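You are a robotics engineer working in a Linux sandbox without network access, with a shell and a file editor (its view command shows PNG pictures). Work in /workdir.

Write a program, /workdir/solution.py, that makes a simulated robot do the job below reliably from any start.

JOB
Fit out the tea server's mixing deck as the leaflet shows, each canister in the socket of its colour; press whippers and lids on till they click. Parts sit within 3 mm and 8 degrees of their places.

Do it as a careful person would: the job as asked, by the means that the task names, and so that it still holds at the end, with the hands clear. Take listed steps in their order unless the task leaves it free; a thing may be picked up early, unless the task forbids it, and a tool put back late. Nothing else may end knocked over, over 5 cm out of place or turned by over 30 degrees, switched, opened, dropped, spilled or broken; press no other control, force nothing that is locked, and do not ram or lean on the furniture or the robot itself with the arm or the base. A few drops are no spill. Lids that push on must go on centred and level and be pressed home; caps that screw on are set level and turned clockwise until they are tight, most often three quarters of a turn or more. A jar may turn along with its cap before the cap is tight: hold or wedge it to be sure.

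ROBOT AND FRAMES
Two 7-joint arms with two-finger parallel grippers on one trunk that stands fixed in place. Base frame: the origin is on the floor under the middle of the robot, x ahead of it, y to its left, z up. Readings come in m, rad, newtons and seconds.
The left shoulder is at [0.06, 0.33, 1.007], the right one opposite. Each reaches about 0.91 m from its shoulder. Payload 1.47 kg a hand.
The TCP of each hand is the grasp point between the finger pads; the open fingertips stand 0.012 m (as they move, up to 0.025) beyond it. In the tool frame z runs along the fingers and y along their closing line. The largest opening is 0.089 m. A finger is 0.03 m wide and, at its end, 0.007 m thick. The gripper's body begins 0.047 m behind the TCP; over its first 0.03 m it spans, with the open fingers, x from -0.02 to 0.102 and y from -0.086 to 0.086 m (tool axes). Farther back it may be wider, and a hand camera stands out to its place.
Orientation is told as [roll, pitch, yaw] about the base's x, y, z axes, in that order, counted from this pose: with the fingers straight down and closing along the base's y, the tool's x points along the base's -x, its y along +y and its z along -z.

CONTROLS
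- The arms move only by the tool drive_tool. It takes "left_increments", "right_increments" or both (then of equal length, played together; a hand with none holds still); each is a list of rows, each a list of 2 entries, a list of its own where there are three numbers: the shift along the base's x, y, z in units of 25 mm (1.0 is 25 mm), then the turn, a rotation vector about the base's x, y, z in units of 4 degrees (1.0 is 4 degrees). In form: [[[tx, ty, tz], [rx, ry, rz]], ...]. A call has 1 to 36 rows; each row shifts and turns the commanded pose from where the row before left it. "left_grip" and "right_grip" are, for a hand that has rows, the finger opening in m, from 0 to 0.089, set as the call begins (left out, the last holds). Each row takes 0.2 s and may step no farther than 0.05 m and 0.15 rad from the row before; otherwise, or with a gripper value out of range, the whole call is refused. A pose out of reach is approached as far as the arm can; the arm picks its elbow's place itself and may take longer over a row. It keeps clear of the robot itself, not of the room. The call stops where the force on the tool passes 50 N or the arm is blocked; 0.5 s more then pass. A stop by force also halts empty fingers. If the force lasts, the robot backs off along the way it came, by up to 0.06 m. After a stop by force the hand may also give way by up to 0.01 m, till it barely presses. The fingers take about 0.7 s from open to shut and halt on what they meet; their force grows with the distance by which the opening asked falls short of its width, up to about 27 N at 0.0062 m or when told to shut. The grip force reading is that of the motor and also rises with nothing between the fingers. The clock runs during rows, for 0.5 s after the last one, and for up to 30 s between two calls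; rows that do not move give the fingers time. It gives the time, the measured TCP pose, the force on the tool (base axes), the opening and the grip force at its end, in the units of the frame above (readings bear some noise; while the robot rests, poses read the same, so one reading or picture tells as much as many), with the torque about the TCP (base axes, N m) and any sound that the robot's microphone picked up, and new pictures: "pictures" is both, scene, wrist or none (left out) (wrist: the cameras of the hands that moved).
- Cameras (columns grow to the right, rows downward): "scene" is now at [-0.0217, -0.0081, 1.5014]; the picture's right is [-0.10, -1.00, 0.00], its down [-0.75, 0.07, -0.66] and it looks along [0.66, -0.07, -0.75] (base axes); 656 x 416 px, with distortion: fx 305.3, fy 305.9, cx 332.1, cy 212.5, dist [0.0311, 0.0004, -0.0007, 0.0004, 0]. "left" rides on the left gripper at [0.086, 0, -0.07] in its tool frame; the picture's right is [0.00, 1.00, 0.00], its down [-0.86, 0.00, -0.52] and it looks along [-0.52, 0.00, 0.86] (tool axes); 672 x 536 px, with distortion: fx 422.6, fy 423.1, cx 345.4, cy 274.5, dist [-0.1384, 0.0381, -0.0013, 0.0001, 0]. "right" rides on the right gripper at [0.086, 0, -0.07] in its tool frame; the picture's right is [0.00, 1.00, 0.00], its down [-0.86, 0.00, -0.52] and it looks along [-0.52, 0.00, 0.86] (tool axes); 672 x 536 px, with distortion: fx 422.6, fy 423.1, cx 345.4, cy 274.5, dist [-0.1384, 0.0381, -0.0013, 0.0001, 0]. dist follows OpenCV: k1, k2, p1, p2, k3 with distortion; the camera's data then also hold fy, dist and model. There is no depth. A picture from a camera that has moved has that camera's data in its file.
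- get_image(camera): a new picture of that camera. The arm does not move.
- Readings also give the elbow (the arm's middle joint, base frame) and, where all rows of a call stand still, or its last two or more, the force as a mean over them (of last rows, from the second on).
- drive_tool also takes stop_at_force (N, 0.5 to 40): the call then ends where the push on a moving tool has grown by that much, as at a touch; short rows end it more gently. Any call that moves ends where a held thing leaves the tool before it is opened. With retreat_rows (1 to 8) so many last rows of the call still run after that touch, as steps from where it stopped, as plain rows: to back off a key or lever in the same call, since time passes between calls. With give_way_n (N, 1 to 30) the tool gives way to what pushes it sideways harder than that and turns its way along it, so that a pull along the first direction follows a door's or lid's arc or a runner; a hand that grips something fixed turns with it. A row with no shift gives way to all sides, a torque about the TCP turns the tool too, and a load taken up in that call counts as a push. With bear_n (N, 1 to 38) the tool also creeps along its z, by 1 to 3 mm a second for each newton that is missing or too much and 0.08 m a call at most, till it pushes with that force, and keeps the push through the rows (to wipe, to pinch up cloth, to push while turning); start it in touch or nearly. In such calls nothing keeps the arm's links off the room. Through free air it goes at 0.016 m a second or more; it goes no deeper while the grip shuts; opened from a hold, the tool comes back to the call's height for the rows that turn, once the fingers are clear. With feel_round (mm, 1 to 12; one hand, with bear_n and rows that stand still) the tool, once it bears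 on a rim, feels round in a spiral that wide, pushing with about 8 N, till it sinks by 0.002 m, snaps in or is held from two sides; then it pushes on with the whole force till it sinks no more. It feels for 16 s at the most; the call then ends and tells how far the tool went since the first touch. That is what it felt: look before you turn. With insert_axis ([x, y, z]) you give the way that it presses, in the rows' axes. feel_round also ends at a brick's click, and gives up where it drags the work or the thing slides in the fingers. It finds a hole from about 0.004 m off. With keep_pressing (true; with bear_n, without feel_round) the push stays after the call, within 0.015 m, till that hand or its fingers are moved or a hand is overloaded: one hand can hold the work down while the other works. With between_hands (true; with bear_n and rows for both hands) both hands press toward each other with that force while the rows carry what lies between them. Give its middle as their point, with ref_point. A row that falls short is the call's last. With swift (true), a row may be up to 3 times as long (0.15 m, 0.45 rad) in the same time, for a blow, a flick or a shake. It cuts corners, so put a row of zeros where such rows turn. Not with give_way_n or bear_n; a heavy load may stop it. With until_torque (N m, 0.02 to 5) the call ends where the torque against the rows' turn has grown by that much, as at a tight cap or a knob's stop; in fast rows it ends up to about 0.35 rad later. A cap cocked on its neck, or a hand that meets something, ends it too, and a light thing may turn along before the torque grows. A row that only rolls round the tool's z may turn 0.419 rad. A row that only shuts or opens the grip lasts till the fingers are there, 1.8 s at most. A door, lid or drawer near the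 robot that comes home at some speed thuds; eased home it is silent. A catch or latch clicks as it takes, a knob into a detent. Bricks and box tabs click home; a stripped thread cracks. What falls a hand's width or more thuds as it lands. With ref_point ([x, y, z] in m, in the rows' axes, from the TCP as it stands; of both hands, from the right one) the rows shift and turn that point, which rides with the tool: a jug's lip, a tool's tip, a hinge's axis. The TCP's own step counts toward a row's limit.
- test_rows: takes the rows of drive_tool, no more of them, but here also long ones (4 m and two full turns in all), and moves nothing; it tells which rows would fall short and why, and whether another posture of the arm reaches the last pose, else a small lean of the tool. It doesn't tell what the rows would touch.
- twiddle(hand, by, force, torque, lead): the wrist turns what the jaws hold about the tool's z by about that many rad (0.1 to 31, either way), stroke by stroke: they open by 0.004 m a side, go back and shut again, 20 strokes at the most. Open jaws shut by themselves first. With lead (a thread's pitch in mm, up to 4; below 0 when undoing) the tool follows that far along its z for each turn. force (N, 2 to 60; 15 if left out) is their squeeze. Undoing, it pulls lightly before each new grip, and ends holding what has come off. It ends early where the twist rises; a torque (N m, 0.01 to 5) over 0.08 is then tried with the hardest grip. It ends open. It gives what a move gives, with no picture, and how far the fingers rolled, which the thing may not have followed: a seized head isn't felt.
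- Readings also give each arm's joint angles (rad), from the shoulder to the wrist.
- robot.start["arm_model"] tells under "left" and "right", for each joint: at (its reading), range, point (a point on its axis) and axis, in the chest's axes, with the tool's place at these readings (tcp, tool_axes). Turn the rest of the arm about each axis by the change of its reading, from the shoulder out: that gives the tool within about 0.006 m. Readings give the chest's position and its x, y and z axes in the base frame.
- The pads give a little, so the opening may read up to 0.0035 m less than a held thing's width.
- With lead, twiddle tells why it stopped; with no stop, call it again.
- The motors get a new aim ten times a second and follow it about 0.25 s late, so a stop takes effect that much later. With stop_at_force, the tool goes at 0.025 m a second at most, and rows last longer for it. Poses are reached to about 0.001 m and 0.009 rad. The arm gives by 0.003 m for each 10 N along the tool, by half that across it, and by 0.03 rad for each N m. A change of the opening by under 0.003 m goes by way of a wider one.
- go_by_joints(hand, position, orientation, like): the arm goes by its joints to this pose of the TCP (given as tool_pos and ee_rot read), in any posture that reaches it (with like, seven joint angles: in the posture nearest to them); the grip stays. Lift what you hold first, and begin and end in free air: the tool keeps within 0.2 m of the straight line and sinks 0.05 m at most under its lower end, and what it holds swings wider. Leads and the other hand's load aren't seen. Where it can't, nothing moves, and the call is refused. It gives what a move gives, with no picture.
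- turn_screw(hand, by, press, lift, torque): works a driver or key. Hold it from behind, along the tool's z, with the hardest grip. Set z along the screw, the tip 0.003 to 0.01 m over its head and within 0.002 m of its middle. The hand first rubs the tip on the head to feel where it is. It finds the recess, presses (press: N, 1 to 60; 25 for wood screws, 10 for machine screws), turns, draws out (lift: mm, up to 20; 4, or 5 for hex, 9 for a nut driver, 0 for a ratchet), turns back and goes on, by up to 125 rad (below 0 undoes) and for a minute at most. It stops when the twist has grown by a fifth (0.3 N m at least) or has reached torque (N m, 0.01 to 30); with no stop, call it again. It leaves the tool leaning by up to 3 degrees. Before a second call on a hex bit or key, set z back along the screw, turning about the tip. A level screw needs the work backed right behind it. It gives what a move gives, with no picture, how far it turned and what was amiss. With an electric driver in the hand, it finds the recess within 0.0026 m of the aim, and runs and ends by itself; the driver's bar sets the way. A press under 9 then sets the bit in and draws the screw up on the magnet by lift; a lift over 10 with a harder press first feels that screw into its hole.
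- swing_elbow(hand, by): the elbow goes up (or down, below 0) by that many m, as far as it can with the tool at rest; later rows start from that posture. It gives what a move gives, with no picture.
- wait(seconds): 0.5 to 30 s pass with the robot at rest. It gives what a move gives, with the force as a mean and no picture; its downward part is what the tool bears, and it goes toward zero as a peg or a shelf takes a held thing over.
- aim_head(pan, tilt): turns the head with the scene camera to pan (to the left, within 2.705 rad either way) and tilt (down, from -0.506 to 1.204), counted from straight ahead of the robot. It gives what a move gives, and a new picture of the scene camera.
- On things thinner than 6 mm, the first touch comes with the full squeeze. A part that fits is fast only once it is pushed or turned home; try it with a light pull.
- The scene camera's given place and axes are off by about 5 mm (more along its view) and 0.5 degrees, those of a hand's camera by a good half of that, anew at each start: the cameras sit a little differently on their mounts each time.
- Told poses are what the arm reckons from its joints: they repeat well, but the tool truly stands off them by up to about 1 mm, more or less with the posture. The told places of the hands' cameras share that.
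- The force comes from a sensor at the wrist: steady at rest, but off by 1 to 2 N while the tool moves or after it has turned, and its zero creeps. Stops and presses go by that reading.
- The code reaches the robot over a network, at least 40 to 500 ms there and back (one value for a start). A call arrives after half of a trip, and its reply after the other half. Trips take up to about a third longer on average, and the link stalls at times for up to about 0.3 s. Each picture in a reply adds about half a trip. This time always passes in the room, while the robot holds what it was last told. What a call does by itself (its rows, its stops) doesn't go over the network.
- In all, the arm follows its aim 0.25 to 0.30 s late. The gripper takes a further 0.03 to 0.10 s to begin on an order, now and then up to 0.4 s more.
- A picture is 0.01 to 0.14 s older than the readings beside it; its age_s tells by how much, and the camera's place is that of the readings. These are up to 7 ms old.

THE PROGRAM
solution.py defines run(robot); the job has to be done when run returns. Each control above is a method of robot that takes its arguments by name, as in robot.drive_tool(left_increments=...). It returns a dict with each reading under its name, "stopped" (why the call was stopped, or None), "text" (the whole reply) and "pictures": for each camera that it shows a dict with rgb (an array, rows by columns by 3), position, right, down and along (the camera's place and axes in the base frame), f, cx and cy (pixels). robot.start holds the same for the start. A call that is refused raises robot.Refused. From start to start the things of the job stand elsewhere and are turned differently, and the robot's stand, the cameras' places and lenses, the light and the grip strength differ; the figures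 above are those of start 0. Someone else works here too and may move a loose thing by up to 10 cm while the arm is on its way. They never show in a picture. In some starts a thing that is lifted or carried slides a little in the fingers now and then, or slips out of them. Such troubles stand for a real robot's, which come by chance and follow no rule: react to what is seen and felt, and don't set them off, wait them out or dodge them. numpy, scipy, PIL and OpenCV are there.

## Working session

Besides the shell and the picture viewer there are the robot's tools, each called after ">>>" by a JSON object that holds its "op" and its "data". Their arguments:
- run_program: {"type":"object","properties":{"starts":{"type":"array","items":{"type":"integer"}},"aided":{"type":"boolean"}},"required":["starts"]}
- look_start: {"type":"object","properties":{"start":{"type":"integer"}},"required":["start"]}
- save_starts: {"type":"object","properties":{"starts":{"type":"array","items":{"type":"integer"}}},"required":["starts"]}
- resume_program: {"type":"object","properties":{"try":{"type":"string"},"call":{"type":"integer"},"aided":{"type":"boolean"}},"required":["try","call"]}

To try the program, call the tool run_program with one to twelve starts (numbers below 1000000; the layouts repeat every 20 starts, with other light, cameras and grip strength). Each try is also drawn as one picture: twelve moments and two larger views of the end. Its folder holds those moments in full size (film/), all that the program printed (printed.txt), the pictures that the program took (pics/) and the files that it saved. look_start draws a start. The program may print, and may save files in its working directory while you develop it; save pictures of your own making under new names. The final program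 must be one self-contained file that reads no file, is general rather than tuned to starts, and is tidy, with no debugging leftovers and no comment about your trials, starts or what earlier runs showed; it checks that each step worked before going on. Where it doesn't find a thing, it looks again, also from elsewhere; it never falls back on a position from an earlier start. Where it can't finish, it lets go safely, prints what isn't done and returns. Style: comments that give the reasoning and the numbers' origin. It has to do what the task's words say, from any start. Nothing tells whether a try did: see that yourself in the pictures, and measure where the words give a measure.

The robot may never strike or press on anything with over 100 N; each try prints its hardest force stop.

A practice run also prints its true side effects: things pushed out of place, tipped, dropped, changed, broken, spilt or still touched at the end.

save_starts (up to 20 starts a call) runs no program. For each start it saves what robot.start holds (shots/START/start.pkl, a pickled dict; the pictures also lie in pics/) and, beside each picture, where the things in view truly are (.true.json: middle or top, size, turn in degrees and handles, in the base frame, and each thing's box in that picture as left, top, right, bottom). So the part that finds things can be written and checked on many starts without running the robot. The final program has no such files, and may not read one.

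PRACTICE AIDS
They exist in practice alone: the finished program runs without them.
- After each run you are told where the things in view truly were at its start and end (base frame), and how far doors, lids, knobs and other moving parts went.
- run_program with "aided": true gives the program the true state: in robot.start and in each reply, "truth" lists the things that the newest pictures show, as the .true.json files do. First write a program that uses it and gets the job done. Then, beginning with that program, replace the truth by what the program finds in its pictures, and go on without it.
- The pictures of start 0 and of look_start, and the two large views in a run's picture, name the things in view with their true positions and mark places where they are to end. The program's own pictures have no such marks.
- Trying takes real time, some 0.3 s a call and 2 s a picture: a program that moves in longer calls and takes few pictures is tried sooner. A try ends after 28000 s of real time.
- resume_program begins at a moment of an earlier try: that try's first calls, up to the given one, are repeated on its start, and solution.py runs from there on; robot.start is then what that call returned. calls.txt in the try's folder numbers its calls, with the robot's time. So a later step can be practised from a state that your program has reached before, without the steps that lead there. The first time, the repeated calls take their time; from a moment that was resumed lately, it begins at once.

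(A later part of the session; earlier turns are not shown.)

```bash
cd /workdir; ls; ls dev; wc -l dev/p*.py; cat dev/p1_geometry.py dev/p2_things.py
```

```text
dev
pics
runs
shots
solution.py
start0
tab.py
E.pkl
G.json
G2.json
base.py
build.py
ed.py
kin.py
lk.py
log.txt
old
p1_geometry.py
p2_things.py
p3_view.py
p4_find.py
p5_hand.py
p6_plan.py
p7_job.py
p9_debug.py
rp.py
shapes_fit.py
sm.py
t1.py
t10.py
t11.py
t12.py
t13.py
t14.py
t15.py
t16.py
t17.py
t18.py
t19.py
t2.py
t20.py
t21.py
t22.py
t23.py
t24.py
t25.py
t26.py
t27.py
t3.py
t4.py
t5.py
t6.py
t7.py
t8.py
t9.py
util.py
  252 dev/p1_geometry.py
  177 dev/p2_things.py
  205 dev/p3_view.py
  231 dev/p4_find.py
  162 dev/p5_hand.py
  247 dev/p6_plan.py
  447 dev/p7_job.py
   60 dev/p9_debug.py
 1781 total
from dataclasses import dataclass
from functools import cached_property, lru_cache

import numpy as np
import cv2
from scipy.ndimage import gaussian_filter
from scipy.optimize import least_squares
from scipy.spatial.transform import Rotation

MM = 0.001
X, Y, Z = np.eye(3)


# ---------------------------------------------------------------- poses (4 x 4 matrices)

def shift(x=0.0, y=0.0, z=0.0):
    pose = np.eye(4)
    pose[:3, 3] = x, y, z
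    return pose


def turn(axis, degrees):
    pose = np.eye(4)
    pose[:3, :3] = Rotation.from_rotvec(np.radians(degrees) * np.asarray(axis, float)).as_matrix()
    return pose


def inverse(pose):
    back = np.eye(4)
    back[:3, :3] = pose[:3, :3].T
    back[:3, 3] = -pose[:3, :3].T @ pose[:3, 3]
    return back


def apply(pose, points):
    return np.asarray(points) @ pose[:3, :3].T + pose[:3, 3]


def nudged(pose, twist):
    """The pose shifted by twist[:3] and turned about its own origin by twist[3:], in the outer axes."""
    moved = pose.copy()
    moved[:3, :3] = Rotation.from_rotvec(twist[3:]).as_matrix() @ pose[:3, :3]
    moved[:3, 3] += twist[:3]
    return moved


def twist_to(pose, goal):
    """The twist that nudges pose to goal."""
    return np.r_[goal[:3, 3] - pose[:3, 3], Rotation.from_matrix(goal[:3, :3] @ pose[:3, :3].T).as_rotvec()]


def yaw_of(pose):
    return np.degrees(np.arctan2(pose[1, 0], pose[0, 0]))


def lean_of(pose):
    return np.degrees(np.arccos(np.clip(pose[2, 2], -1, 1)))


def wrapped(degrees, period=360.0):
    return (degrees + period / 2) % period - period / 2


def unit(vectors):
    return vectors / np.maximum(np.linalg.norm(vectors, axis=-1, keepdims=True), 1e-12)


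# ---------------------------------------------------------------- shapes

class Solid:
    """A box, or an upright cylinder that fills it, between two corners (mm), with a hollow if given."""

    def __init__(self, low, high, is_round=False, hollow=None):
        low, high = np.minimum(low, high) * MM, np.maximum(low, high) * MM
        self.middle, self.half = (low + high) / 2, (high - low) / 2
        self.is_round, self.hollow = is_round, hollow

    def crossing(self, eye, rays, grow):
        """Where each ray, eye + t * ray, enters and leaves the solid (hollow ignored) grown by grow."""
        start, half = eye - self.middle, self.half + grow
        rays = np.where(np.abs(rays) < 1e-9, 1e-9, rays)
        near, far = (-np.sign(rays) * half - start) / rays, (np.sign(rays) * half - start) / rays
        if not self.is_round:
            return near.max(1), far.min(1)
        a = rays[:, 0] ** 2 + rays[:, 1] ** 2
        b = rays[:, :2] @ start[:2]
        square = b * b - a * (start[:2] @ start[:2] - half[0] ** 2)
        root = np.sqrt(np.maximum(square, 0))
        leave = np.where(square > 0, np.minimum((root - b) / a, far[:, 2]), -np.inf)
        return np.maximum((-root - b) / a, near[:, 2]), leave

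    def first_hit(self, eye, rays, grow):
        enter, leave = self.crossing(eye, rays, grow)
        enter = np.maximum(enter, 0)
        if self.hollow:
            into, out = self.hollow.crossing(eye, rays, -grow)
            enter = np.where((into <= enter) & (enter < out), out, enter)
        return np.where(enter < leave, enter, np.inf)

    def distance(self, points):
        """Signed distance of points from the solid."""
        away = np.abs(points - self.middle)
        if self.is_round:
            away = np.c_[np.hypot(away[:, 0], away[:, 1]) - self.half[0], away[:, 2] - self.half[2]]
        else:
            away = away - self.half
        outside = np.linalg.norm(np.maximum(away, 0), axis=1) + np.minimum(away.max(1), 0)
        return np.maximum(outside, -self.hollow.distance(points)) if self.hollow else outside

    def skeleton(self):
        """Points along the solid's outer edges."""
        if self.is_round:
            angles = np.arange(24) * np.pi / 12
            points = [np.c_[np.cos(angles), np.sin(angles), np.full(24, level)] for level in (-1, 1)]
        else:
            counts = np.clip(self.half // (3 * MM) + 2, 2, 14).astype(int)
            points = [np.roll([step, a, b], axis) for axis in range(3) for step in np.linspace(-1, 1, counts[axis])
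                      for a in (-1, 1) for b in (-1, 1)]
        return self.middle + self.half * np.vstack(points)


def cylinder(radius, z0, z1, x=0.0, y=0.0, hollow=None):
    return Solid([x - radius, y - radius, z0], [x + radius, y + radius, z1], True, hollow)


@dataclass
class Edges:
    """Samples on the edges of a shape."""
    points: np.ndarray
    along: np.ndarray
    weight: np.ndarray
    slack: np.ndarray       # where a rounded crease shows depends on the light, by about this much

    def __getitem__(self, which):
        return Edges(*(column[which] for column in vars(self).values()))

    def __len__(self):
        return len(self.points)


class Shape:
    """Solids, which hide things and are kept clear of, and sample points on the edges that a picture shows.

    Each sample has a place, the edge's direction, the normals of the two faces that meet there and the
    radius that the edge is rounded with. All arguments are in mm.
    """

    def __init__(self, *solids, spacing=2.0):
        self.solids, self.spacing = list(solids), spacing
        self.edges = np.zeros((0, 13))
        self.walls = np.zeros((0, 4))

    def _add(self, points, along, face1, face2, rounding):
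        parts = np.broadcast_arrays(points, along, face1, face2)
        axis = (parts[0] - rounding * (parts[2] + parts[3])) * MM
        self.edges = np.r_[self.edges, np.c_[axis, parts[1], parts[2], parts[3], np.full(len(axis), rounding * MM)]]

    def line(self, start, end, face1, face2, rounding=0.0):
        start, end = np.array(start, float), np.array(end, float)
        length = np.linalg.norm(end - start)
        count = max(1, int(length / self.spacing - 0.3))
        spared = min(0.3, (rounding + 0.5) / length)         # corners blur, so they are left out
        steps = spared + (1 - 2 * spared) * (np.arange(count) + 0.5) / count
        self._add(start + steps[:, None] * (end - start), (end - start) / length, face1, face2, rounding)

    def rim(self, corners, z, side, level, rounding=0.0, closed=True):
        """Edges round an anticlockwise polygon. Its wall faces out (side 1) or in (-1), its flat up (level 1) or down."""
        corners = np.c_[corners, np.full(len(corners), z)]
        for start, end in list(zip(corners, np.roll(corners, -1, 0)))[:None if closed else -1]:
            self.line(start, end, side * unit(np.cross(end - start, Z)), level * Z, rounding)

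    def block(self, x0, x1, y0, y1, z0, z1, rounding=0.0, levels=(1, -1)):
        corners = oblong(x0, x1, y0, y1)
        for level in levels:
            self.rim(corners, z1 if level > 0 else z0, 1, level, rounding)
        for (x, y), (sx, sy) in zip(corners, oblong(-1, 1, -1, 1)):
            self.line([x, y, z0], [x, y, z1], sx * X, sy * Y, rounding)

    def circle(self, radius, z, side, level, rounding=0.0, count=48):
        angles = (np.arange(count) + 0.5) * 2 * np.pi / count
        out = np.c_[np.cos(angles), np.sin(angles), np.zeros(count)]
        self._add(radius * out + z * Z, np.cross(Z, out), side * out, level * Z, rounding)

    def wall(self, radius, z0, z1, x=0.0, y=0.0, count=6):
        """The side of an upright cylinder, whose outline depends on where it is seen from."""
        heights = z0 + (z1 - z0) * (np.arange(count) + 0.5) / count
        self.walls = np.r_[self.walls, np.c_[np.tile([x, y], (count, 1)), heights, np.full(count, radius)] * MM]

    def outline(self, eye):
        """The edge samples that face eye."""
        axis, along, face1, face2 = (self.edges[:, k:k + 3] for k in (0, 3, 6, 9))
        rounding, to_eye = self.edges[:, 12:], unit(eye - self.edges[:, :3])
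        seen1, seen2 = (face1 * to_eye).sum(1) > 0, (face2 * to_eye).sum(1) > 0
        out = np.cross(along, to_eye)
        length, out = np.linalg.norm(out, axis=1), unit(out)        # an edge that points at the eye shows little
        out *= np.where((out * (face1 + face2)).sum(1, keepdims=True) < 0, -1, 1)
        silhouette = seen1 != seen2
        points = axis + rounding * np.where(silhouette[:, None], out, unit(face1 + face2))
        # Creases show less well than silhouettes, and lower edges sink into the thing's own shadow.
        weight = length * np.where(silhouette & (face2[:, 2] > -0.5), 1, 0.5)
        keep = seen1 | seen2
        found = [Edges(points, along, weight, np.where(silhouette, 0, 0.4 * rounding[:, 0]))[keep]]
        flat = np.c_[eye[:2] - self.walls[:, :2], np.zeros(len(self.walls))]
        sine = np.minimum(self.walls[:, 3:] / np.linalg.norm(flat, axis=1, keepdims=True), 1)
        for side in (1, -1):
            out = sine * unit(flat) + side * np.sqrt(1 - sine ** 2) * np.cross(Z, unit(flat))
            points, count = self.walls[:, :3] + self.walls[:, 3:] * out, len(out)
            found.append(Edges(points, np.tile(Z, (count, 1)), np.ones(count), np.zeros(count))[sine[:, 0] < 0.9])
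        return Edges(*(np.concatenate(column) for column in zip(*(vars(edges).values() for edges in found))))

    @cached_property
    def nose(self):
        """The same with only the edges of the spout or chute, which tell which way it is turned."""
        nose = Shape(*self.solids)
        nose.edges = self.edges[self.edges[:, 0] < -30 * MM]
        return nose

    @cached_property
    def skeleton(self):
        return np.vstack([solid.skeleton() for solid in self.solids])

    @cached_property
    def sketch(self):
        """A few hundred of the skeleton's points."""
        return self.skeleton[np.linspace(0, len(self.skeleton) - 1, 300).astype(int)]

    @cached_property
    def bounds(self):
        return Solid(self.skeleton.min(0) / MM, self.skeleton.max(0) / MM)

    def first_hit(self, pose, eye, rays, grow=0.0):
        eye, rays = apply(inverse(pose), eye), rays @ pose[:3, :3]
        return np.min([solid.first_hit(eye, rays, grow) for solid in self.solids], axis=0)

    def is_near(self, pose, points, margin):
        """Which of the points (an array of any shape) come nearer than margin."""
        points = apply(inverse(pose), points)
        near = (np.abs(points - self.bounds.middle) < self.bounds.half + margin).all(-1)
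        if near.any():
            near[near] = np.min([solid.distance(points[near]) for solid in self.solids], axis=0) < margin
        return near


def are_apart(movers, obstacles, margin):
    """Whether all movers keep margin from all obstacles; both are lists of (shape, pose)."""
    return not any(shape.is_near(pose, apply(at, other.skeleton), margin).any()
                   or other.is_near(at, apply(pose, shape.skeleton), margin).any()
                   for shape, pose in movers for other, at in obstacles)


def oblong(x0, x1, y0, y1):
    return np.array([[x0, y0], [x1, y0], [x1, y1], [x0, y1]], float)


# ---------------------------------------------------------------- the things of the job
# Sizes are in mm, measured by fitting the shapes to close pictures. Each origin is the middle of the
# underside. x points from the bowls to the canisters, so spouts and chutes point along -x.

LANES = (78.0, 0.0, -78.0)      # y of the three stations on the deck
RING_X, SOCKET_X, DECK_TOP = -37.0, 42.0, 20.0


def deck_shape():
    shape = Shape(Solid([-85, -120, 0], [85, 120, DECK_TOP - 1]), spacing=3.5)
    angles = np.radians(np.arange(-7, 8) * 22.5)        # a ring is 14 sides of a 16-gon, open for the spout
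    ring = np.c_[np.cos(angles), np.sin(angles)]
    for y in LANES:
        outer = (SOCKET_X - 33.6, SOCKET_X + 33.6, y - 28.6, y + 28.6)
        inner = (SOCKET_X - 29.7, SOCKET_X + 29.7, y - 24.7, y + 24.7)
        shape.solids += [Solid([outer[0], outer[2], DECK_TOP], [outer[1], outer[3], 29.1],
                               hollow=Solid([inner[0] - 0.6, inner[2] - 0.6, 0], [inner[1] + 0.6, inner[3] + 0.6, 50])),
                         cylinder(31.5, DECK_TOP, 27.4, RING_X, y, hollow=cylinder(28.3, 0, 50, RING_X, y)),
                         cylinder(2, DECK_TOP, 40, RING_X, y)]
        shape.block(*outer, DECK_TOP, 29.1)
        shape.rim(oblong(*inner), 29.1, -1, 1, rounding=3.1)
        shape.rim(oblong(*inner), DECK_TOP, -1, -1)
        for radius, side, rounding in ((32.1, 1, 0.0), (27.75, -1, 2.6)):
            shape.rim(ring * radius + [RING_X, y], 27.4, side, 1, rounding, closed=False)
            shape.rim(ring * radius + [RING_X, y], DECK_TOP, side, -1, closed=False)
    return shape


def bowl_shape():
    shape = Shape(cylinder(26.9, 0, 34.2, hollow=cylinder(24.4, 4.2, 50)), Solid([-44, -7.3, 0], [-25, 7.3, 11.8]))
    shape.circle(26.9, 34.2, 1, 1)
    shape.circle(24.4, 34.2, -1, 1)
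    shape.circle(26.9, 0, 1, -1)
    shape.wall(26.9, 0, 34.2)
    shape.circle(3.75, 4.2, -1, 1, count=12)
    shape.block(-44.7, -23, -8, 8, 0, 12.5, rounding=3.4)
    return shape


def whipper_shape():
    shape = Shape(cylinder(15.9, 0, 1.9), cylinder(6.4, 0, 38.3, hollow=cylinder(3, -5, 20)))
    shape.circle(15.9, 0, 1, -1)
    shape.circle(15.9, 1.9, 1, 1)
    shape.circle(6.4, 38.3, 1, 1, count=24)
    shape.wall(6.4, 6, 38.3, count=12)
    return shape


def funnel_shape():
    shape = Shape(cylinder(26.95, 5.7, 19.8, hollow=cylinder(22.8, -5, 50)),
                  cylinder(23, 0, 5.7, hollow=cylinder(18.9, -5, 50)))
    shape.circle(26.95, 19.8, 1, 1)
    shape.circle(22.8, 19.8, -1, 1)
    shape.circle(26.95, 5.7, 1, -1)
    shape.wall(26.95, 5.7, 19.8, count=4)
    shape.circle(16.85, 0, -1, -1)
    shape.circle(23, 0, 1, -1)
    return shape


def canister_shape():
    shape = Shape(Solid([-29, -24, 0], [29, 24, 80.5], hollow=Solid([-26.1, -21.1, 71.4], [26.1, 21.1, 100])),
                  Solid([-79.4, -8.2, 57.6], [-29, 8.2, 70.8]), spacing=3)
    shape.block(-29, 29, -24, 24, 0, 80.5)
    shape.rim(oblong(-26.1, 26.1, -21.1, 21.1), 80.4, -1, 1)
    shape.rim(oblong(-26.1, 26.1, -21.1, 21.1), 71.4, -1, -1)
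    shape.block(-80.2, -25, -9, 9, 56.8, 71.6, rounding=4.7)
    return shape


def lid_shape():
    shape = Shape(Solid([-28.5, -23.6, 6.3], [28.5, 23.6, 15.9]), Solid([-25, -20, 0], [25, 20, 6.3]))
    shape.block(-28.8, 28.8, -23.9, 23.9, 6, 16.2, rounding=2)
    shape.block(-25, 25, -20, 20, 0, 6, levels=(-1,))
    return shape


@dataclass(eq=False)
class Kind:
    name: str
    shape: Shape
    height: float
    widths: tuple       # between the pads: across y and, for a box, across x
    period: int         # degrees about its z after which it is the same again; 0 for a round thing
    floors: tuple       # heights to which the fingers may reach down on it, best first
    waists: tuple       # where it can be held from any side: lowest and highest z, and the width if that differs
    seat: tuple         # x and z of its place on the deck
    lead: float         # how far above its place it can first touch something
    clicks: bool = False
    carrier: "Kind" = None      # what it sits on, if not on the deck

    @property
    def flats(self):
        """The turns (degrees) at which the pads meet it squarely. A round part is a 16-gon that would roll off its corners."""
        return np.arange(0, 360, 90) if len(self.widths) == 2 else np.arange(11.25 if self.period else 0, 360, 22.5)


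DECK = deck_shape()
# The floors keep the fingers above what the part goes into, or (whipper) inside the bowl.
BOWL = Kind("bowl", bowl_shape(), 34, (53,), 360, (11, 16, 21), ((0, 34),), (RING_X, 20), 20)
WHIPPER = Kind("whipper", whipper_shape(), 39, (13,), 0, (19, 23, 27), ((2, 38), (0, 2, 32)), (RING_X, 25), 15, clicks=True)
FUNNEL = Kind("funnel", funnel_shape(), 20, (54,), 0, (7, 9), ((6, 20),), (RING_X, 48), 6, carrier=BOWL)
CANISTER = Kind("canister", canister_shape(), 82, (48, 58), 360, (46, 54, 62), ((0, 80),), (SOCKET_X, 20), 9)
LID = Kind("lid", lid_shape(), 16, (48, 58), 180, (7, 8.5), ((6.3, 16),), (SOCKET_X, 96), 6, clicks=True, carrier=CANISTER)
LEAFLET_ORDER = (BOWL, WHIPPER, FUNNEL, CANISTER, LID)


@dataclass(eq=False)
class Part:
    kind: Kind
    pose: np.ndarray
    hue: float = None       # canisters only
    lane: int = None        # set once it is fitted


# Everything lies on a board that is 10 mm thick. The deck stands in its middle, and the leaflet behind it.
BOARD = np.array([170, 370]) * MM       # half its size
SURROUNDS = Shape(Solid([-170, -370, -40], [170, 370, 0]), Solid([-200, -700, -40], [500, 700, -10]),
                  Solid([180, -260, -10], [330, 300, 250]))


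class Bench:
    """What is known to be where."""

    def __init__(self, deck):
        self.board, self.deck, self.parts = deck, deck, []

    @property
    def level(self):
        return self.board[2, 3]

    def move_deck(self, pose):
        for part in self.parts:
            if part.lane is not None:
                part.pose = pose @ inverse(self.deck) @ part.pose
        self.deck = pose

    def things(self, *without):
        """Shapes and poses of the deck and the parts."""
        return [(DECK, self.deck)] + [(part.kind.shape, part.pose) for part in self.parts if part not in without]

    def obstacles(self, *without):
        return self.things(*without) + [(SURROUNDS, self.board)]

    def missing(self, kind):
        return len(LANES) - sum(part.kind is kind for part in self.parts)

    def missing_kinds(self):
        """The plainest colours come first."""
        return [kind for kind in (CANISTER, FUNNEL, WHIPPER, BOWL, LID) if self.missing(kind)]

    def is_on_board(self, points, margin=0.0):
        return (np.abs(apply(inverse(self.board), points)[..., :2]) < BOARD + margin).all(-1)

    def stands(self, pose):
        """Whether a part in this pose stands upright on the board."""
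        return lean_of(pose) < 2.5 and abs(pose[2, 3] - self.level) < 2.5 * MM

    def strays(self):
        """The parts that neither stand on the board nor are fitted, the uppermost first."""
        strays = [part for part in self.parts if part.lane is None and not self.stands(part.pose)]
        return sorted(strays, key=lambda part: -apply(part.pose, part.kind.shape.bounds.middle)[2])

    def fitted(self, kind, lane):
        return next((part for part in self.parts if part.kind is kind and part.lane == lane), None)

    def is_pinned(self, part):
        """Whether a part has clicked in, or lies under one that has."""
        cover = {BOWL: WHIPPER, CANISTER: LID}.get(part.kind, part.kind)
        return part.lane is not None and cover.clicks and self.fitted(cover, part.lane) is not None

    def seat(self, kind, lane):
        if kind.carrier:
            return self.fitted(kind.carrier, lane).pose @ shift(z=(kind.seat[1] - kind.carrier.seat[1]) * MM)
        return self.deck @ shift(kind.seat[0] * MM, LANES[lane] * MM, kind.seat[1] * MM)
```

```bash
cd /workdir; cat dev/p3_view.py dev/p4_find.py
```

```text
# ---------------------------------------------------------------- pictures

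EDGE_STRENGTH = 5.0     # tone step per px that stands clear of the cameras' grain


class View:
    """One picture, with the camera's pose (x right, y down, z along) and the things that block its sight."""

    def __init__(self, picture, pose, blockers=()):
        self.picture, self.rgb = picture, picture["rgb"]
        self.pose, self.eye, self.blockers = pose, pose[:3, 3], list(blockers)
        self.lens = np.array([[picture["f"], 0, picture["cx"]], [0, picture["fy"], picture["cy"]], [0, 0, 1]])
        self.distortion = np.array(picture["dist"], float)
        # The root evens out contrast between lit and shaded parts.
        self.tone = cv2.GaussianBlur(np.sqrt(self.rgb.astype(np.float32) + 4) * 16, (0, 0), 0.7)

    @cached_property
    def coarse(self):
        """The same at half the size, for searching in wider steps."""
        told = self.picture
        small = dict(rgb=cv2.resize(self.rgb, None, fx=0.5, fy=0.5, interpolation=cv2.INTER_AREA), dist=told["dist"],
                     f=told["f"] / 2, fy=told["fy"] / 2, cx=told["cx"] / 2 - 0.25, cy=told["cy"] / 2 - 0.25)
        return View(small, self.pose, self.blockers)

    @cached_property
    def ridges(self):
        """For eight directions across an edge: how near each pixel lies to a clear edge (0 to 1)."""
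        gx, gy = (cv2.Sobel(self.tone, cv2.CV_32F, *order, scale=1 / 8) for order in ((1, 0), (0, 1)))
        xx, xy, yy = (gx * gx).sum(2), (gx * gy).sum(2), (gy * gy).sum(2)
        maps = []
        for angle in np.arange(8) * np.pi / 8:
            c, s = np.float32(np.cos(angle)), np.float32(np.sin(angle))
            square = np.maximum(c * c * xx + 2 * c * s * xy + s * s * yy, 0)
            slope = np.sqrt(square)
            ahead, behind = (cv2.warpAffine(slope, np.float32([[1, 0, k * c], [0, 1, k * s]]), slope.shape[::-1])
                             for k in (1, -1))
            crest = (slope >= ahead) & (slope >= behind) & (square > 0.8 * (xx + yy))
            clear = crest * np.clip(slope / EDGE_STRENGTH - 0.4, 0, 1)
            maps.append(np.minimum(3.0 * cv2.GaussianBlur(clear, (0, 0), 1.3), 1))
        return np.array(maps)

    def project(self, points):
        local = (points - self.eye) @ self.pose[:3, :3]
        depth = np.maximum(local[..., 2], 1e-3)
        x, y = np.clip(local[..., 0] / depth, -1.6, 1.6), np.clip(local[..., 1] / depth, -1.6, 1.6)
        k1, k2, p1, p2, k3 = self.distortion
        r2 = x * x + y * y
        gain = 1 + r2 * (k1 + r2 * (k2 + r2 * k3))
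        x, y = x * gain + 2 * p1 * x * y + p2 * (r2 + 2 * x * x), y * gain + p1 * (r2 + 2 * y * y) + 2 * p2 * x * y
        return np.stack([self.lens[0, 0] * x + self.lens[0, 2], self.lens[1, 1] * y + self.lens[1, 2]], -1)

    def rays(self, pixels):
        flat = cv2.undistortPoints(np.asarray(pixels, float).reshape(-1, 1, 2), self.lens, self.distortion)[:, 0]
        return unit(np.c_[flat, np.ones(len(flat))] @ self.pose[:3, :3].T)

    def on_level(self, pixels, z):
        rays = self.rays(pixels)
        return self.eye + rays * (z - self.eye[2]) / np.minimum(rays[:, 2:], -1e-3)

    def inside(self, pixels, margin=4):
        height, width = self.rgb.shape[:2]
        return ((pixels > margin) & (pixels < np.array([width, height]) - 1 - margin)).all(-1)

    @staticmethod
    def sample(image, pixels):
        """The image, interpolated at pixels of any shape (..., 2)."""
        rows = pixels.reshape(len(pixels), -1, 2).astype(np.float32)
        values = cv2.remap(image, rows[..., 0], rows[..., 1], cv2.INTER_LINEAR, borderMode=cv2.BORDER_REPLICATE)
        return values.reshape(pixels.shape[:-1] + image.shape[2:])

    def in_sight(self, points, others=()):
        """Which points lie in the picture with no blocker and none of the others (shape, pose) before them."""
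        free = self.inside(self.project(points))
        for shape, pose in self.blockers + list(others):
            free &= shape.first_hit(pose, self.eye, points - self.eye, 0.4 * MM) > 0.985
        return free

    def edges_of(self, shape, pose, others=()):
        """The edge samples of a shape that are in sight, in the shape's axes."""
        edges = shape.outline(apply(inverse(pose), self.eye))
        placed = apply(pose, edges.points)
        return edges[self.in_sight(placed, others) & (shape.first_hit(pose, self.eye, placed - self.eye, -0.3 * MM) > 1)]

    def across(self, pose, edges):
        """Pixels of edge samples, and unit vectors across the edge there."""
        pixels = self.project(apply(pose, edges.points))
        along = self.project(apply(pose, edges.points + 1e-4 * edges.along)) - pixels
        return pixels, unit(along[:, ::-1] * [1, -1])

    def on_ridges(self, pose, edges):
        """Pixels of edge samples, and which of the eight directions runs across each."""
        pixels, normals = self.across(pose, edges)
        return pixels, np.round(np.arctan2(normals[:, 1], normals[:, 0]) * 8 / np.pi).astype(int) % 8

    def scale_at(self, points):
        """Pixels per m at these points."""
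        return self.lens[0, 0] / np.linalg.norm(points - self.eye, axis=-1)

    def nearest_edge(self, pixels, normals, reach):
        """Offset (px along the normal) and strength of the clearest colour step within reach of each pixel."""
        steps = np.arange(-np.ceil(reach.max()) - 1, np.ceil(reach.max()) + 1.01, 0.5)
        side = normals[:, ::-1] * [1, -1]
        places = (pixels[:, None, None] + steps[None, :, None, None] * normals[:, None, None]
                  + np.array([-1.5, 0, 1.5])[None, None, :, None] * side[:, None, None])
        profile = self.sample(self.tone, places).mean(2)
        slope = np.linalg.norm(profile[:, 2:] - profile[:, :-2], axis=2)
        before, middle, after = slope[:, :-2], slope[:, 1:-1], slope[:, 2:]
        steps = steps[2:-2]
        out = steps / reach[:, None]
        merit = np.where((middle >= before) & (middle > after) & (np.abs(out) <= 1), middle / (middle + 25), 0)
        best = (merit * np.exp(-0.9 * out ** 2)).argmax(1)
        rows = np.arange(len(best))
        before, middle, after = before[rows, best], middle[rows, best], after[rows, best]
        offset = steps[best] + 0.25 * np.clip((after - before) / np.maximum(2 * middle - before - after, 1e-6), -1, 1)
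        return offset, np.where(merit[rows, best] > 0, middle, 0)


@dataclass
class Fit:
    pose: np.ndarray
    share: float    # of the edge samples in sight, how many lie on an edge in the picture
    shown: float    # of the edge samples that face the camera, how many are in sight
    merit: float    # samples on an edge count for the pose, the others against it, hidden ones not at all


def judge(view, shape, pose, others=()):
    """How well the picture bears out a pose."""
    edges = view.edges_of(shape, pose, others)
    if len(edges) < 12:
        return Fit(pose, 0.0, 0.0, 0.0)
    scale = view.scale_at(apply(pose, edges.points))
    _, strength = view.nearest_edge(*view.across(pose, edges), np.maximum(0.4 * MM * scale, 1.0) + edges.slack * scale)
    share = np.average(np.clip(strength / EDGE_STRENGTH * 2.5 - 0.75, 0, 1), weights=edges.weight)
    return Fit(pose, share, len(edges) / len(shape.outline(apply(inverse(pose), view.eye))), (share - 0.55) * edges.weight.sum())


def pulls(view, shape, pose, others, reach):
    """For each edge sample: how far off the picture's edge lies, how a twist changes that, its weight and its leeway."""
    edges = view.edges_of(shape, pose, others)
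    if len(edges) < 12:
        return np.zeros((0, 9))
    pixels, normals = view.across(pose, edges)
    slack = edges.slack * view.scale_at(apply(pose, edges.points))
    offset, strength = view.nearest_edge(pixels, normals, reach + slack)
    slopes = [((view.project(apply(nudged(pose, step), edges.points)) - pixels) * normals).sum(1) / 1e-5
              for step in np.eye(6) * 1e-5]
    trust = np.clip(strength / EDGE_STRENGTH - 0.6, 0, 1) * edges.weight / (1 + 2 * slack) ** 2
    return np.column_stack([offset, *slopes, trust, 0.3 * reach + slack])


def refine(view, shape, pose, spread, others=(), reaches=(6, 4, 3, 2, 2), axes=np.eye(3), more_views=()):
    """Pull a pose onto the picture's edges. spread tells how far it may be off: three shifts, three turns, along axes."""
    anchor, both = pose, np.kron(np.eye(2), axes)
    stiffness = both @ np.diag(np.asarray(spread, float) ** -2) @ both.T
    for reach in reaches:
        rows = np.vstack([pulls(each, shape, pose, others, reach) for each in (view, *more_views)])
        offset, slopes, trust, leeway = rows[:, 0], rows[:, 1:7], rows[:, 7], rows[:, 8]
        twist = np.zeros(6)
        for _ in range(5):
            # Neighbouring samples err together, so each counts as a reading good to 1 px only.
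            weight = trust / (1 + ((offset - slopes @ twist) / leeway) ** 2) ** 2
            twist = np.linalg.solve(slopes.T @ (slopes * weight[:, None]) + stiffness,
                                    slopes.T @ (weight * offset) + stiffness @ twist_to(pose, anchor))
        pose = nudged(pose, twist)
    return judge(view, shape, pose, others)


def best_fit(view, shape, starts, spread, others=(), **options):
    return max((refine(view, shape, start, spread, others, **options) for start in starts), key=lambda fit: fit.merit)


def span(reach, step):
    """Values from -reach to reach."""
    return np.arange(-int(reach / step), int(reach / step) + 1) * step


def grid(*ranges):
    """Every combination of the given values (mm), as rows in m."""
    return np.stack(np.meshgrid(*ranges), -1).reshape(-1, len(ranges)) * MM


def search(view, shape, poses, shifts, others=(), most=140):
    """The poses, each with the shift that lays most of its edges on the picture's, best first."""
    found = []
    height, width = view.rgb.shape[:2]
    for pose in poses:
        edges = view.edges_of(shape, pose, others)
        if len(edges) < 12:
            continue
        stride = 1 + len(edges) // most
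        edges = edges[::stride]
        _, direction = view.on_ridges(pose, edges)
        pixels = np.round(view.project(apply(pose, edges.points) + shifts[:, None])).astype(int)
        nearness = view.ridges[direction, pixels[..., 1].clip(0, height - 1), pixels[..., 0].clip(0, width - 1)]
        scores = stride * (nearness - 0.35) @ edges.weight       # clutter alone comes to about 0.35
        found.append((scores.max(), shift(*shifts[scores.argmax()]) @ pose))
    return [pose for _, pose in sorted(found, key=lambda entry: -entry[0])]


def told_camera(picture):
    pose = shift(*picture["position"])
    pose[:3, :3] = Rotation.from_matrix(np.c_[picture["right"], picture["down"], picture["along"]]).as_matrix()
    return pose


# ---------------------------------------------------------------- finding things

# How far a resting thing may seem off: the arm's own error, about 1 mm, shows in its height and lean too.
RESTING = (2 * MM, 2 * MM, 1.2 * MM, 0.008, 0.008, 0.03)
NEUTRAL = (-0.1, 0.18)  # the tint of grey, counted from that of the tan board
# Which tints, log(red / green) and log(blue / green) counted from the board's, a part may show.
TINTS = {
    BOWL: lambda red, blue: (blue > 0.07) & (red < -0.03) & (red > -0.22),
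    WHIPPER: lambda red, blue: (blue < -0.2) & (red > -0.12) & (red < -0.35 * blue),
    FUNNEL: lambda red, blue: (blue > 0.3) & (red < -0.22),
    CANISTER: lambda red, blue: ((red < -0.17) & (blue < -0.1)) | ((red > 0.13) & (blue > -0.5)),
    LID: lambda red, blue: (blue > 0.1) & (red < -0.03) & (red > -0.22),
}


class Colours:
    """A picture's tints on a coarse raster. They count from the board's, which takes out the camera's colour cast."""
    STEP = 4

    def __init__(self, view, bench):
        self.view = view
        height, width = view.rgb.shape[:2]
        self.pixels = np.stack(np.meshgrid(np.arange(2, width, self.STEP), np.arange(2, height, self.STEP)), -1)
        self.rays = view.rays(self.pixels)
        logs = np.log(view.sample(cv2.GaussianBlur(view.rgb, (0, 0), 1.2), self.pixels) + 8.0)
        tints = logs[..., [0, 2]] - logs[..., [1]]
        self.unexplained = ~self.covered(view.blockers + bench.things(), 3 * MM)
        points = view.on_level(self.pixels, bench.level).reshape(*self.unexplained.shape, 3)
        bare = bench.is_on_board(points) & self.unexplained
        self.tints = tints - np.median(tints[bare if bare.sum() > 100 else self.unexplained], axis=0)
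        self.unexplained &= bench.is_on_board(points, np.array([40, 150]) * MM)      # not floor, not leaflet

    def depth(self, things, grow):
        hits = [shape.first_hit(pose, self.view.eye, self.rays, grow) for shape, pose in things]
        return np.min(hits, axis=0).reshape(self.pixels.shape[:2])

    def covered(self, things, grow):
        return np.isfinite(self.depth(things, grow))

    def like(self, kind):
        return TINTS[kind](self.tints[..., 0], self.tints[..., 1])

    def promise(self, alike, blur):
        """How much each place looks like a part: of its colour, and with edges that run more than one way."""
        ridges = np.stack([self.view.sample(ridge, self.pixels / 2) for ridge in self.view.coarse.ridges], -1) * self.unexplained[..., None]
        twice = np.arange(8) * np.pi / 4
        layers = np.dstack([alike & self.unexplained, ridges @ np.c_[np.ones(8), np.cos(twice), np.sin(twice)]])
        colour, edges, cosine, sine = np.moveaxis(cv2.GaussianBlur(layers.astype(np.float32), (0, 0), blur), -1, 0)
        return colour * np.minimum((edges - np.hypot(cosine, sine)) * blur / 1.0, 1)

    def hue(self, shape, pose):
        """Hue of a thing in degrees: about -13 for red, -46 for brown, -120 for green. Glare pales but doesn't turn it."""
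        tints = self.tints[self.covered([(shape, pose)], -1 * MM)]
        if not len(tints):
            return np.nan
        red, blue = np.median(tints, axis=0) - NEUTRAL
        return np.degrees(np.arctan2(blue, red))


def find_deck(view, guess, reach, step, angles, heights):
    """The deck, within reach (mm) of a guess, as a hand's camera shows it."""
    poses = [guess @ shift(z=height * MM) @ turn(Z, angle) for angle in angles for height in heights]
    starts = search(view.coarse, DECK, poses, grid(span(reach, step), span(reach, step), [0]))[:4]
    return best_fit(view, DECK, [guess] + starts, [0.01] * 3 + [0.008, 0.008, 0.03])


def refit(view, shape, pose, others, reach=3.5):
    """The fit of a resting thing whose pose is known to a few mm."""
    steps = span(reach, 0.7)
    fit = best_fit(view, shape, [pose] + search(view.coarse, shape, [pose], grid(steps, steps, [0]), others), RESTING, others)
    if fit.share > 0.95:
        return fit
    # Edges run side by side as little as 1 mm apart, and a fit can settle on the wrong ones.
    starts = [shift(*step) @ fit.pose for step in 1.2 * MM * np.array([X, -X, Y, -Y])]
    return max(fit, best_fit(view, shape, starts, RESTING, others, reaches=(3, 2, 2)), key=lambda fit: fit.merit)


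def levelled(pose, z):
    return shift(*pose[:2, 3], z) @ turn(Z, yaw_of(pose))


def fit_held(view, shape, tool, hold, gap):
    """The fit of a part in the fingers, and whether it has slid. The pads leave it free to sink and to pitch, little else."""
    pose, axes = tool @ hold, tool[:3, :3]
    starts = [pose] + search(view.coarse, shape, [pose], grid(span(3, 0.6), span(1.2, 0.6), [0]) @ axes.T)
    still = best_fit(view, shape, starts, [1 * MM, 1 * MM, 1 * MM, 0.005, 0.005, 0.01], axes=axes, reaches=(5, 4, 3, 2))
    if still.share > 0.74:
        return still, False
    pad = tool @ shift(z=fingertip(gap) - 8 * MM)
    poses = [pad @ turn(Y, angle) @ inverse(pad) @ pose for angle in span(36, 3)]
    starts = search(view.coarse, shape, poses, grid(span(14, 0.9), span(2, 0.9), 9 + span(9, 1.2)) @ axes.T, most=100)
    slid = best_fit(view, shape, [still.pose] + starts[:8], [2 * MM, 0.5 * MM, 2 * MM, 0.005, 0.05, 0.01], axes=axes)
    note("held", still.share, twist_to(hold, inverse(tool) @ still.pose) * 1e3, slid.share, twist_to(hold, inverse(tool) @ slid.pose) * 1e3)  #DBG
    # Depth is hard to tell from one picture, so a slide is believed only if it fits clearly better.
    return (slid, True) if slid.share > still.share + 0.15 and slid.merit > still.merit else (still, False)


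def find_near(view, kind, middle, level, others):
    """The best fit of a part that stands on a level near middle."""
    place = shift(middle[0], middle[1], level)
    angles = range(0, kind.period or 1, 30 if kind is BOWL else 8)
    rough = search(view.coarse, kind.shape, [place @ turn(Z, angle) for angle in angles],
                   grid(span(27, 1.5), span(27, 1.5), [0]), others, most=100)
    angles = range(0, 360, 4) if kind is BOWL else span(6 if kind.period else 0, 2)
    starts = [close for pose in rough[:3] for close in search(view, kind.shape, [pose @ turn(Z, angle) for angle in angles],
                                                              grid(span(2.8, 0.7), span(2.8, 0.7), [0]), others, most=300)[:1]]
    return best_fit(view, kind.shape, starts or [place], RESTING, others)


def is_plain(view, kind, fit, others):
    """Whether a fit leaves no doubt about the part's pose; for that a spout or chute has to show too."""
    if kind.period == 360:
        nose = judge(view, kind.shape.nose, fit.pose, others)
        note("nose", nose.share, nose.shown)  #DBG
        if nose.share < 0.62 or nose.shown < 0.25:
            return False
    return fit.share > 0.78 and fit.shown > 0.3


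def find_parts(view, bench):
    """Add the missing parts that stand on the board: colour tells where to try, edges decide. Gives the places left in doubt."""
    colours, doubts = Colours(view, bench), []
    for kind in bench.missing_kinds():
        size = kind.widths[0] * MM * view.lens[0, 0] / (view.eye[2] - bench.level) / Colours.STEP
        untried = colours.like(kind)
        for _ in range(8):
            promise = colours.promise(untried, max(0.4 * size, 3))
            if not bench.missing(kind) or promise.max() < 0.1:
                break
            pixel = colours.pixels.reshape(-1, 2)[promise.argmax()]
            middle = view.on_level(pixel, bench.level + 0.6 * kind.height * MM)[0]
            fit = find_near(view, kind, middle, bench.level, bench.things())
            inside = colours.covered([(kind.shape, fit.pose)], -0.5 * MM)
            note("find", kind.name, promise.max(), middle * 1e3, fit.share, fit.shown, colours.like(kind)[inside].sum() / (inside.sum() + 1), fit.pose)  #DBG
            if (bench.is_on_board(fit.pose[:3, 3]) and is_plain(view, kind, fit, bench.things())
                    and colours.like(kind)[inside].mean() > 0.4):
                bench.parts.append(Part(kind, levelled(fit.pose, bench.level), colours.hue(kind.shape, fit.pose)))
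                colours.unexplained &= ~colours.covered([(kind.shape, fit.pose)], 3 * MM)
            else:
                untried &= np.linalg.norm(colours.pixels - pixel, axis=2) > 25 * MM * view.scale_at(middle)
                if promise.max() > 0.2 and (bench.is_on_board(middle, -5 * MM) or kind not in (BOWL, LID)):  # the table is grey too
                    doubts.append(middle)
    return doubts


def evidence(views, bench, kind, points):
    """By view, edge direction and point in space: how much speaks for an edge of a part that the bench doesn't know."""
    volumes, possible = [], np.ones(len(points), bool)
    for view in views:
        ridges = view.coarse.ridges - 0.3
        known = np.zeros(ridges.shape, np.uint8)
        for shape, pose in bench.things():
            edges = view.edges_of(shape, pose, [thing for thing in bench.things() if thing[1] is not pose])
            pixels, direction = view.coarse.on_ridges(pose, edges)
            for near in (-1, 0, 1):
                known[(direction + near) % 8, pixels[:, 1].round().astype(int), pixels[:, 0].round().astype(int)] = 1
        ridges = np.array([np.where(cv2.dilate(mask, np.ones((5, 5))), np.minimum(ridge, 0), cv2.dilate(ridge, np.ones((3, 3))))
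                           for ridge, mask in zip(ridges, known)])
        colours, pixels = Colours(view, bench), view.project(points)
        seen = view.inside(pixels)
        column, row = (pixels * seen[:, None]).astype(int).T
        raster = row // Colours.STEP, column // Colours.STEP
        seen &= np.linalg.norm(points - view.eye, axis=1) < colours.depth(view.blockers + bench.obstacles(), 0)[raster] + 3 * MM
        possible &= ~seen | cv2.dilate(colours.like(kind).astype(np.uint8), np.ones((5, 5)))[raster].astype(bool)
        volumes.append(ridges[:, row // 2, column // 2] * seen)
    return np.where(possible, volumes, np.float32(-0.5))


def attitudes(kind):
    """All the ways in which a part can be turned, about 14 degrees apart."""
    for lean in np.linspace(0, 180, 13):
        for azimuth in np.linspace(0, 360, 1 + int(24 * np.sin(np.radians(lean))), endpoint=False):
            for spin in range(0, kind.period or 1, 36 if kind is BOWL else 15):
                yield turn(Z, azimuth) @ turn(Y, lean) @ turn(Z, spin)


def find_fallen(views, bench, kind, middle):
    """The pose of a part that lies in any way within 70 mm of middle, from several views; or None."""
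    shape, cell, others = kind.shape, 2.5 * MM, bench.things()
    rim = int(np.linalg.norm(shape.bounds.half) / cell) + 2
    size = np.array([57, 57, 56]) + 2 * rim
    corner = np.r_[middle[:2] - 28 * cell, bench.level - 10 * MM] - rim * cell
    points = corner + cell * np.indices(size).reshape(3, -1).T
    volumes = evidence(views, bench, kind, points)
    # The part's middle is tried where edges that all views agree on lie thickest.
    thick = gaussian_filter(np.maximum(volumes.max(1).sum(0) - 0.7, 0).reshape(size), 0.4 * rim)
    places = np.arange(len(points)).reshape(size)[rim:-rim, rim:-rim, rim:-rim].ravel()
    places = np.sort(places[np.argsort(thick.ravel()[places])[-6000:]])
    middle, strides = points[places].mean(0), np.array([size[1] * size[2], size[2], 1])
    found = []
    for attitude in attitudes(kind):
        pose, scores = shift(*middle) @ attitude @ shift(*-shape.bounds.middle), 0
        for view, volume in zip(views, volumes):
            edges = view.edges_of(shape, pose)
            stride = 1 + len(edges) // 45
            edges = edges[::stride]
            offsets = np.round((apply(pose, edges.points) - middle) / cell).astype(int) @ strides
            offsets += view.on_ridges(pose, edges)[1] * len(points)
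            scores = scores + stride * edges.weight @ volume.ravel()[offsets[:, None] + places]
        found.append((scores.max(), shift(*points[places[scores.argmax()]] - middle) @ pose))
    best, best_merit = None, 0
    for _, start in sorted(found, key=lambda entry: -entry[0])[:30]:
        pose = refine(views[0], shape, start, [5 * MM] * 3 + [0.15] * 3, others, (9, 7, 5, 4, 3, 3), more_views=views[1:]).pose
        # The views disagree by up to 1 mm, so each may shift the pose a little before it judges.
        fits = [refine(view, shape, pose, [0.5 * MM] * 3 + [0.005] * 3, others, (3, 2)) for view in views]
        share = np.average([fit.share for fit in fits], weights=[fit.shown + 1e-3 for fit in fits])
        merit = sum(fit.merit for fit in fits)
        rests = are_apart([(shape, pose)], bench.obstacles(), -3 * MM) and not are_apart([(shape, pose)], bench.obstacles(), 3 * MM)
        if merit > best_merit:  #DBG
            note("fallen", kind.name, _, share, merit, rests, pose, apply(pose, shape.bounds.middle) * 1e3)  #DBG
        if rests and share > 0.68 and merit > best_merit:
            best, best_merit = pose, merit
    return best


def calibrate(sightings):
    """The deck's pose and both cameras' mounts that best explain sightings: (which camera, its pose, the deck's pose)."""
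    first = levelled(sightings[0][2], sightings[0][2][2, 3])

    def errors(values):
        deck, mounts = nudged(first, values[:6]), values[6:].reshape(2, 6)
        misses = [twist_to(deck, camera @ nudged(np.eye(4), mounts[which]) @ inverse(camera) @ seen) * [1, 1, 1, 0.3, 0.3, 0.5]
                  for which, camera, seen in sightings]
        # A sighting is good to 0.5 mm; a mount is told to 5 mm and 8 mrad; the bench is level to 2 mrad.
        return np.r_[np.concatenate(misses) / (0.5 * MM), (mounts / np.repeat([5 * MM, 0.008], 3)).ravel(), values[3:5] / 0.002]

    values = least_squares(errors, np.zeros(18), x_scale=1e-3, loss="soft_l1").x
    note("calib rms", np.std(errors(values)[:-14]) * 0.5)  #DBG
    return nudged(first, values[:6] * [1, 1, 1, 0, 0, 1]), [nudged(np.eye(4), mount) for mount in values[6:].reshape(2, 6)]
```

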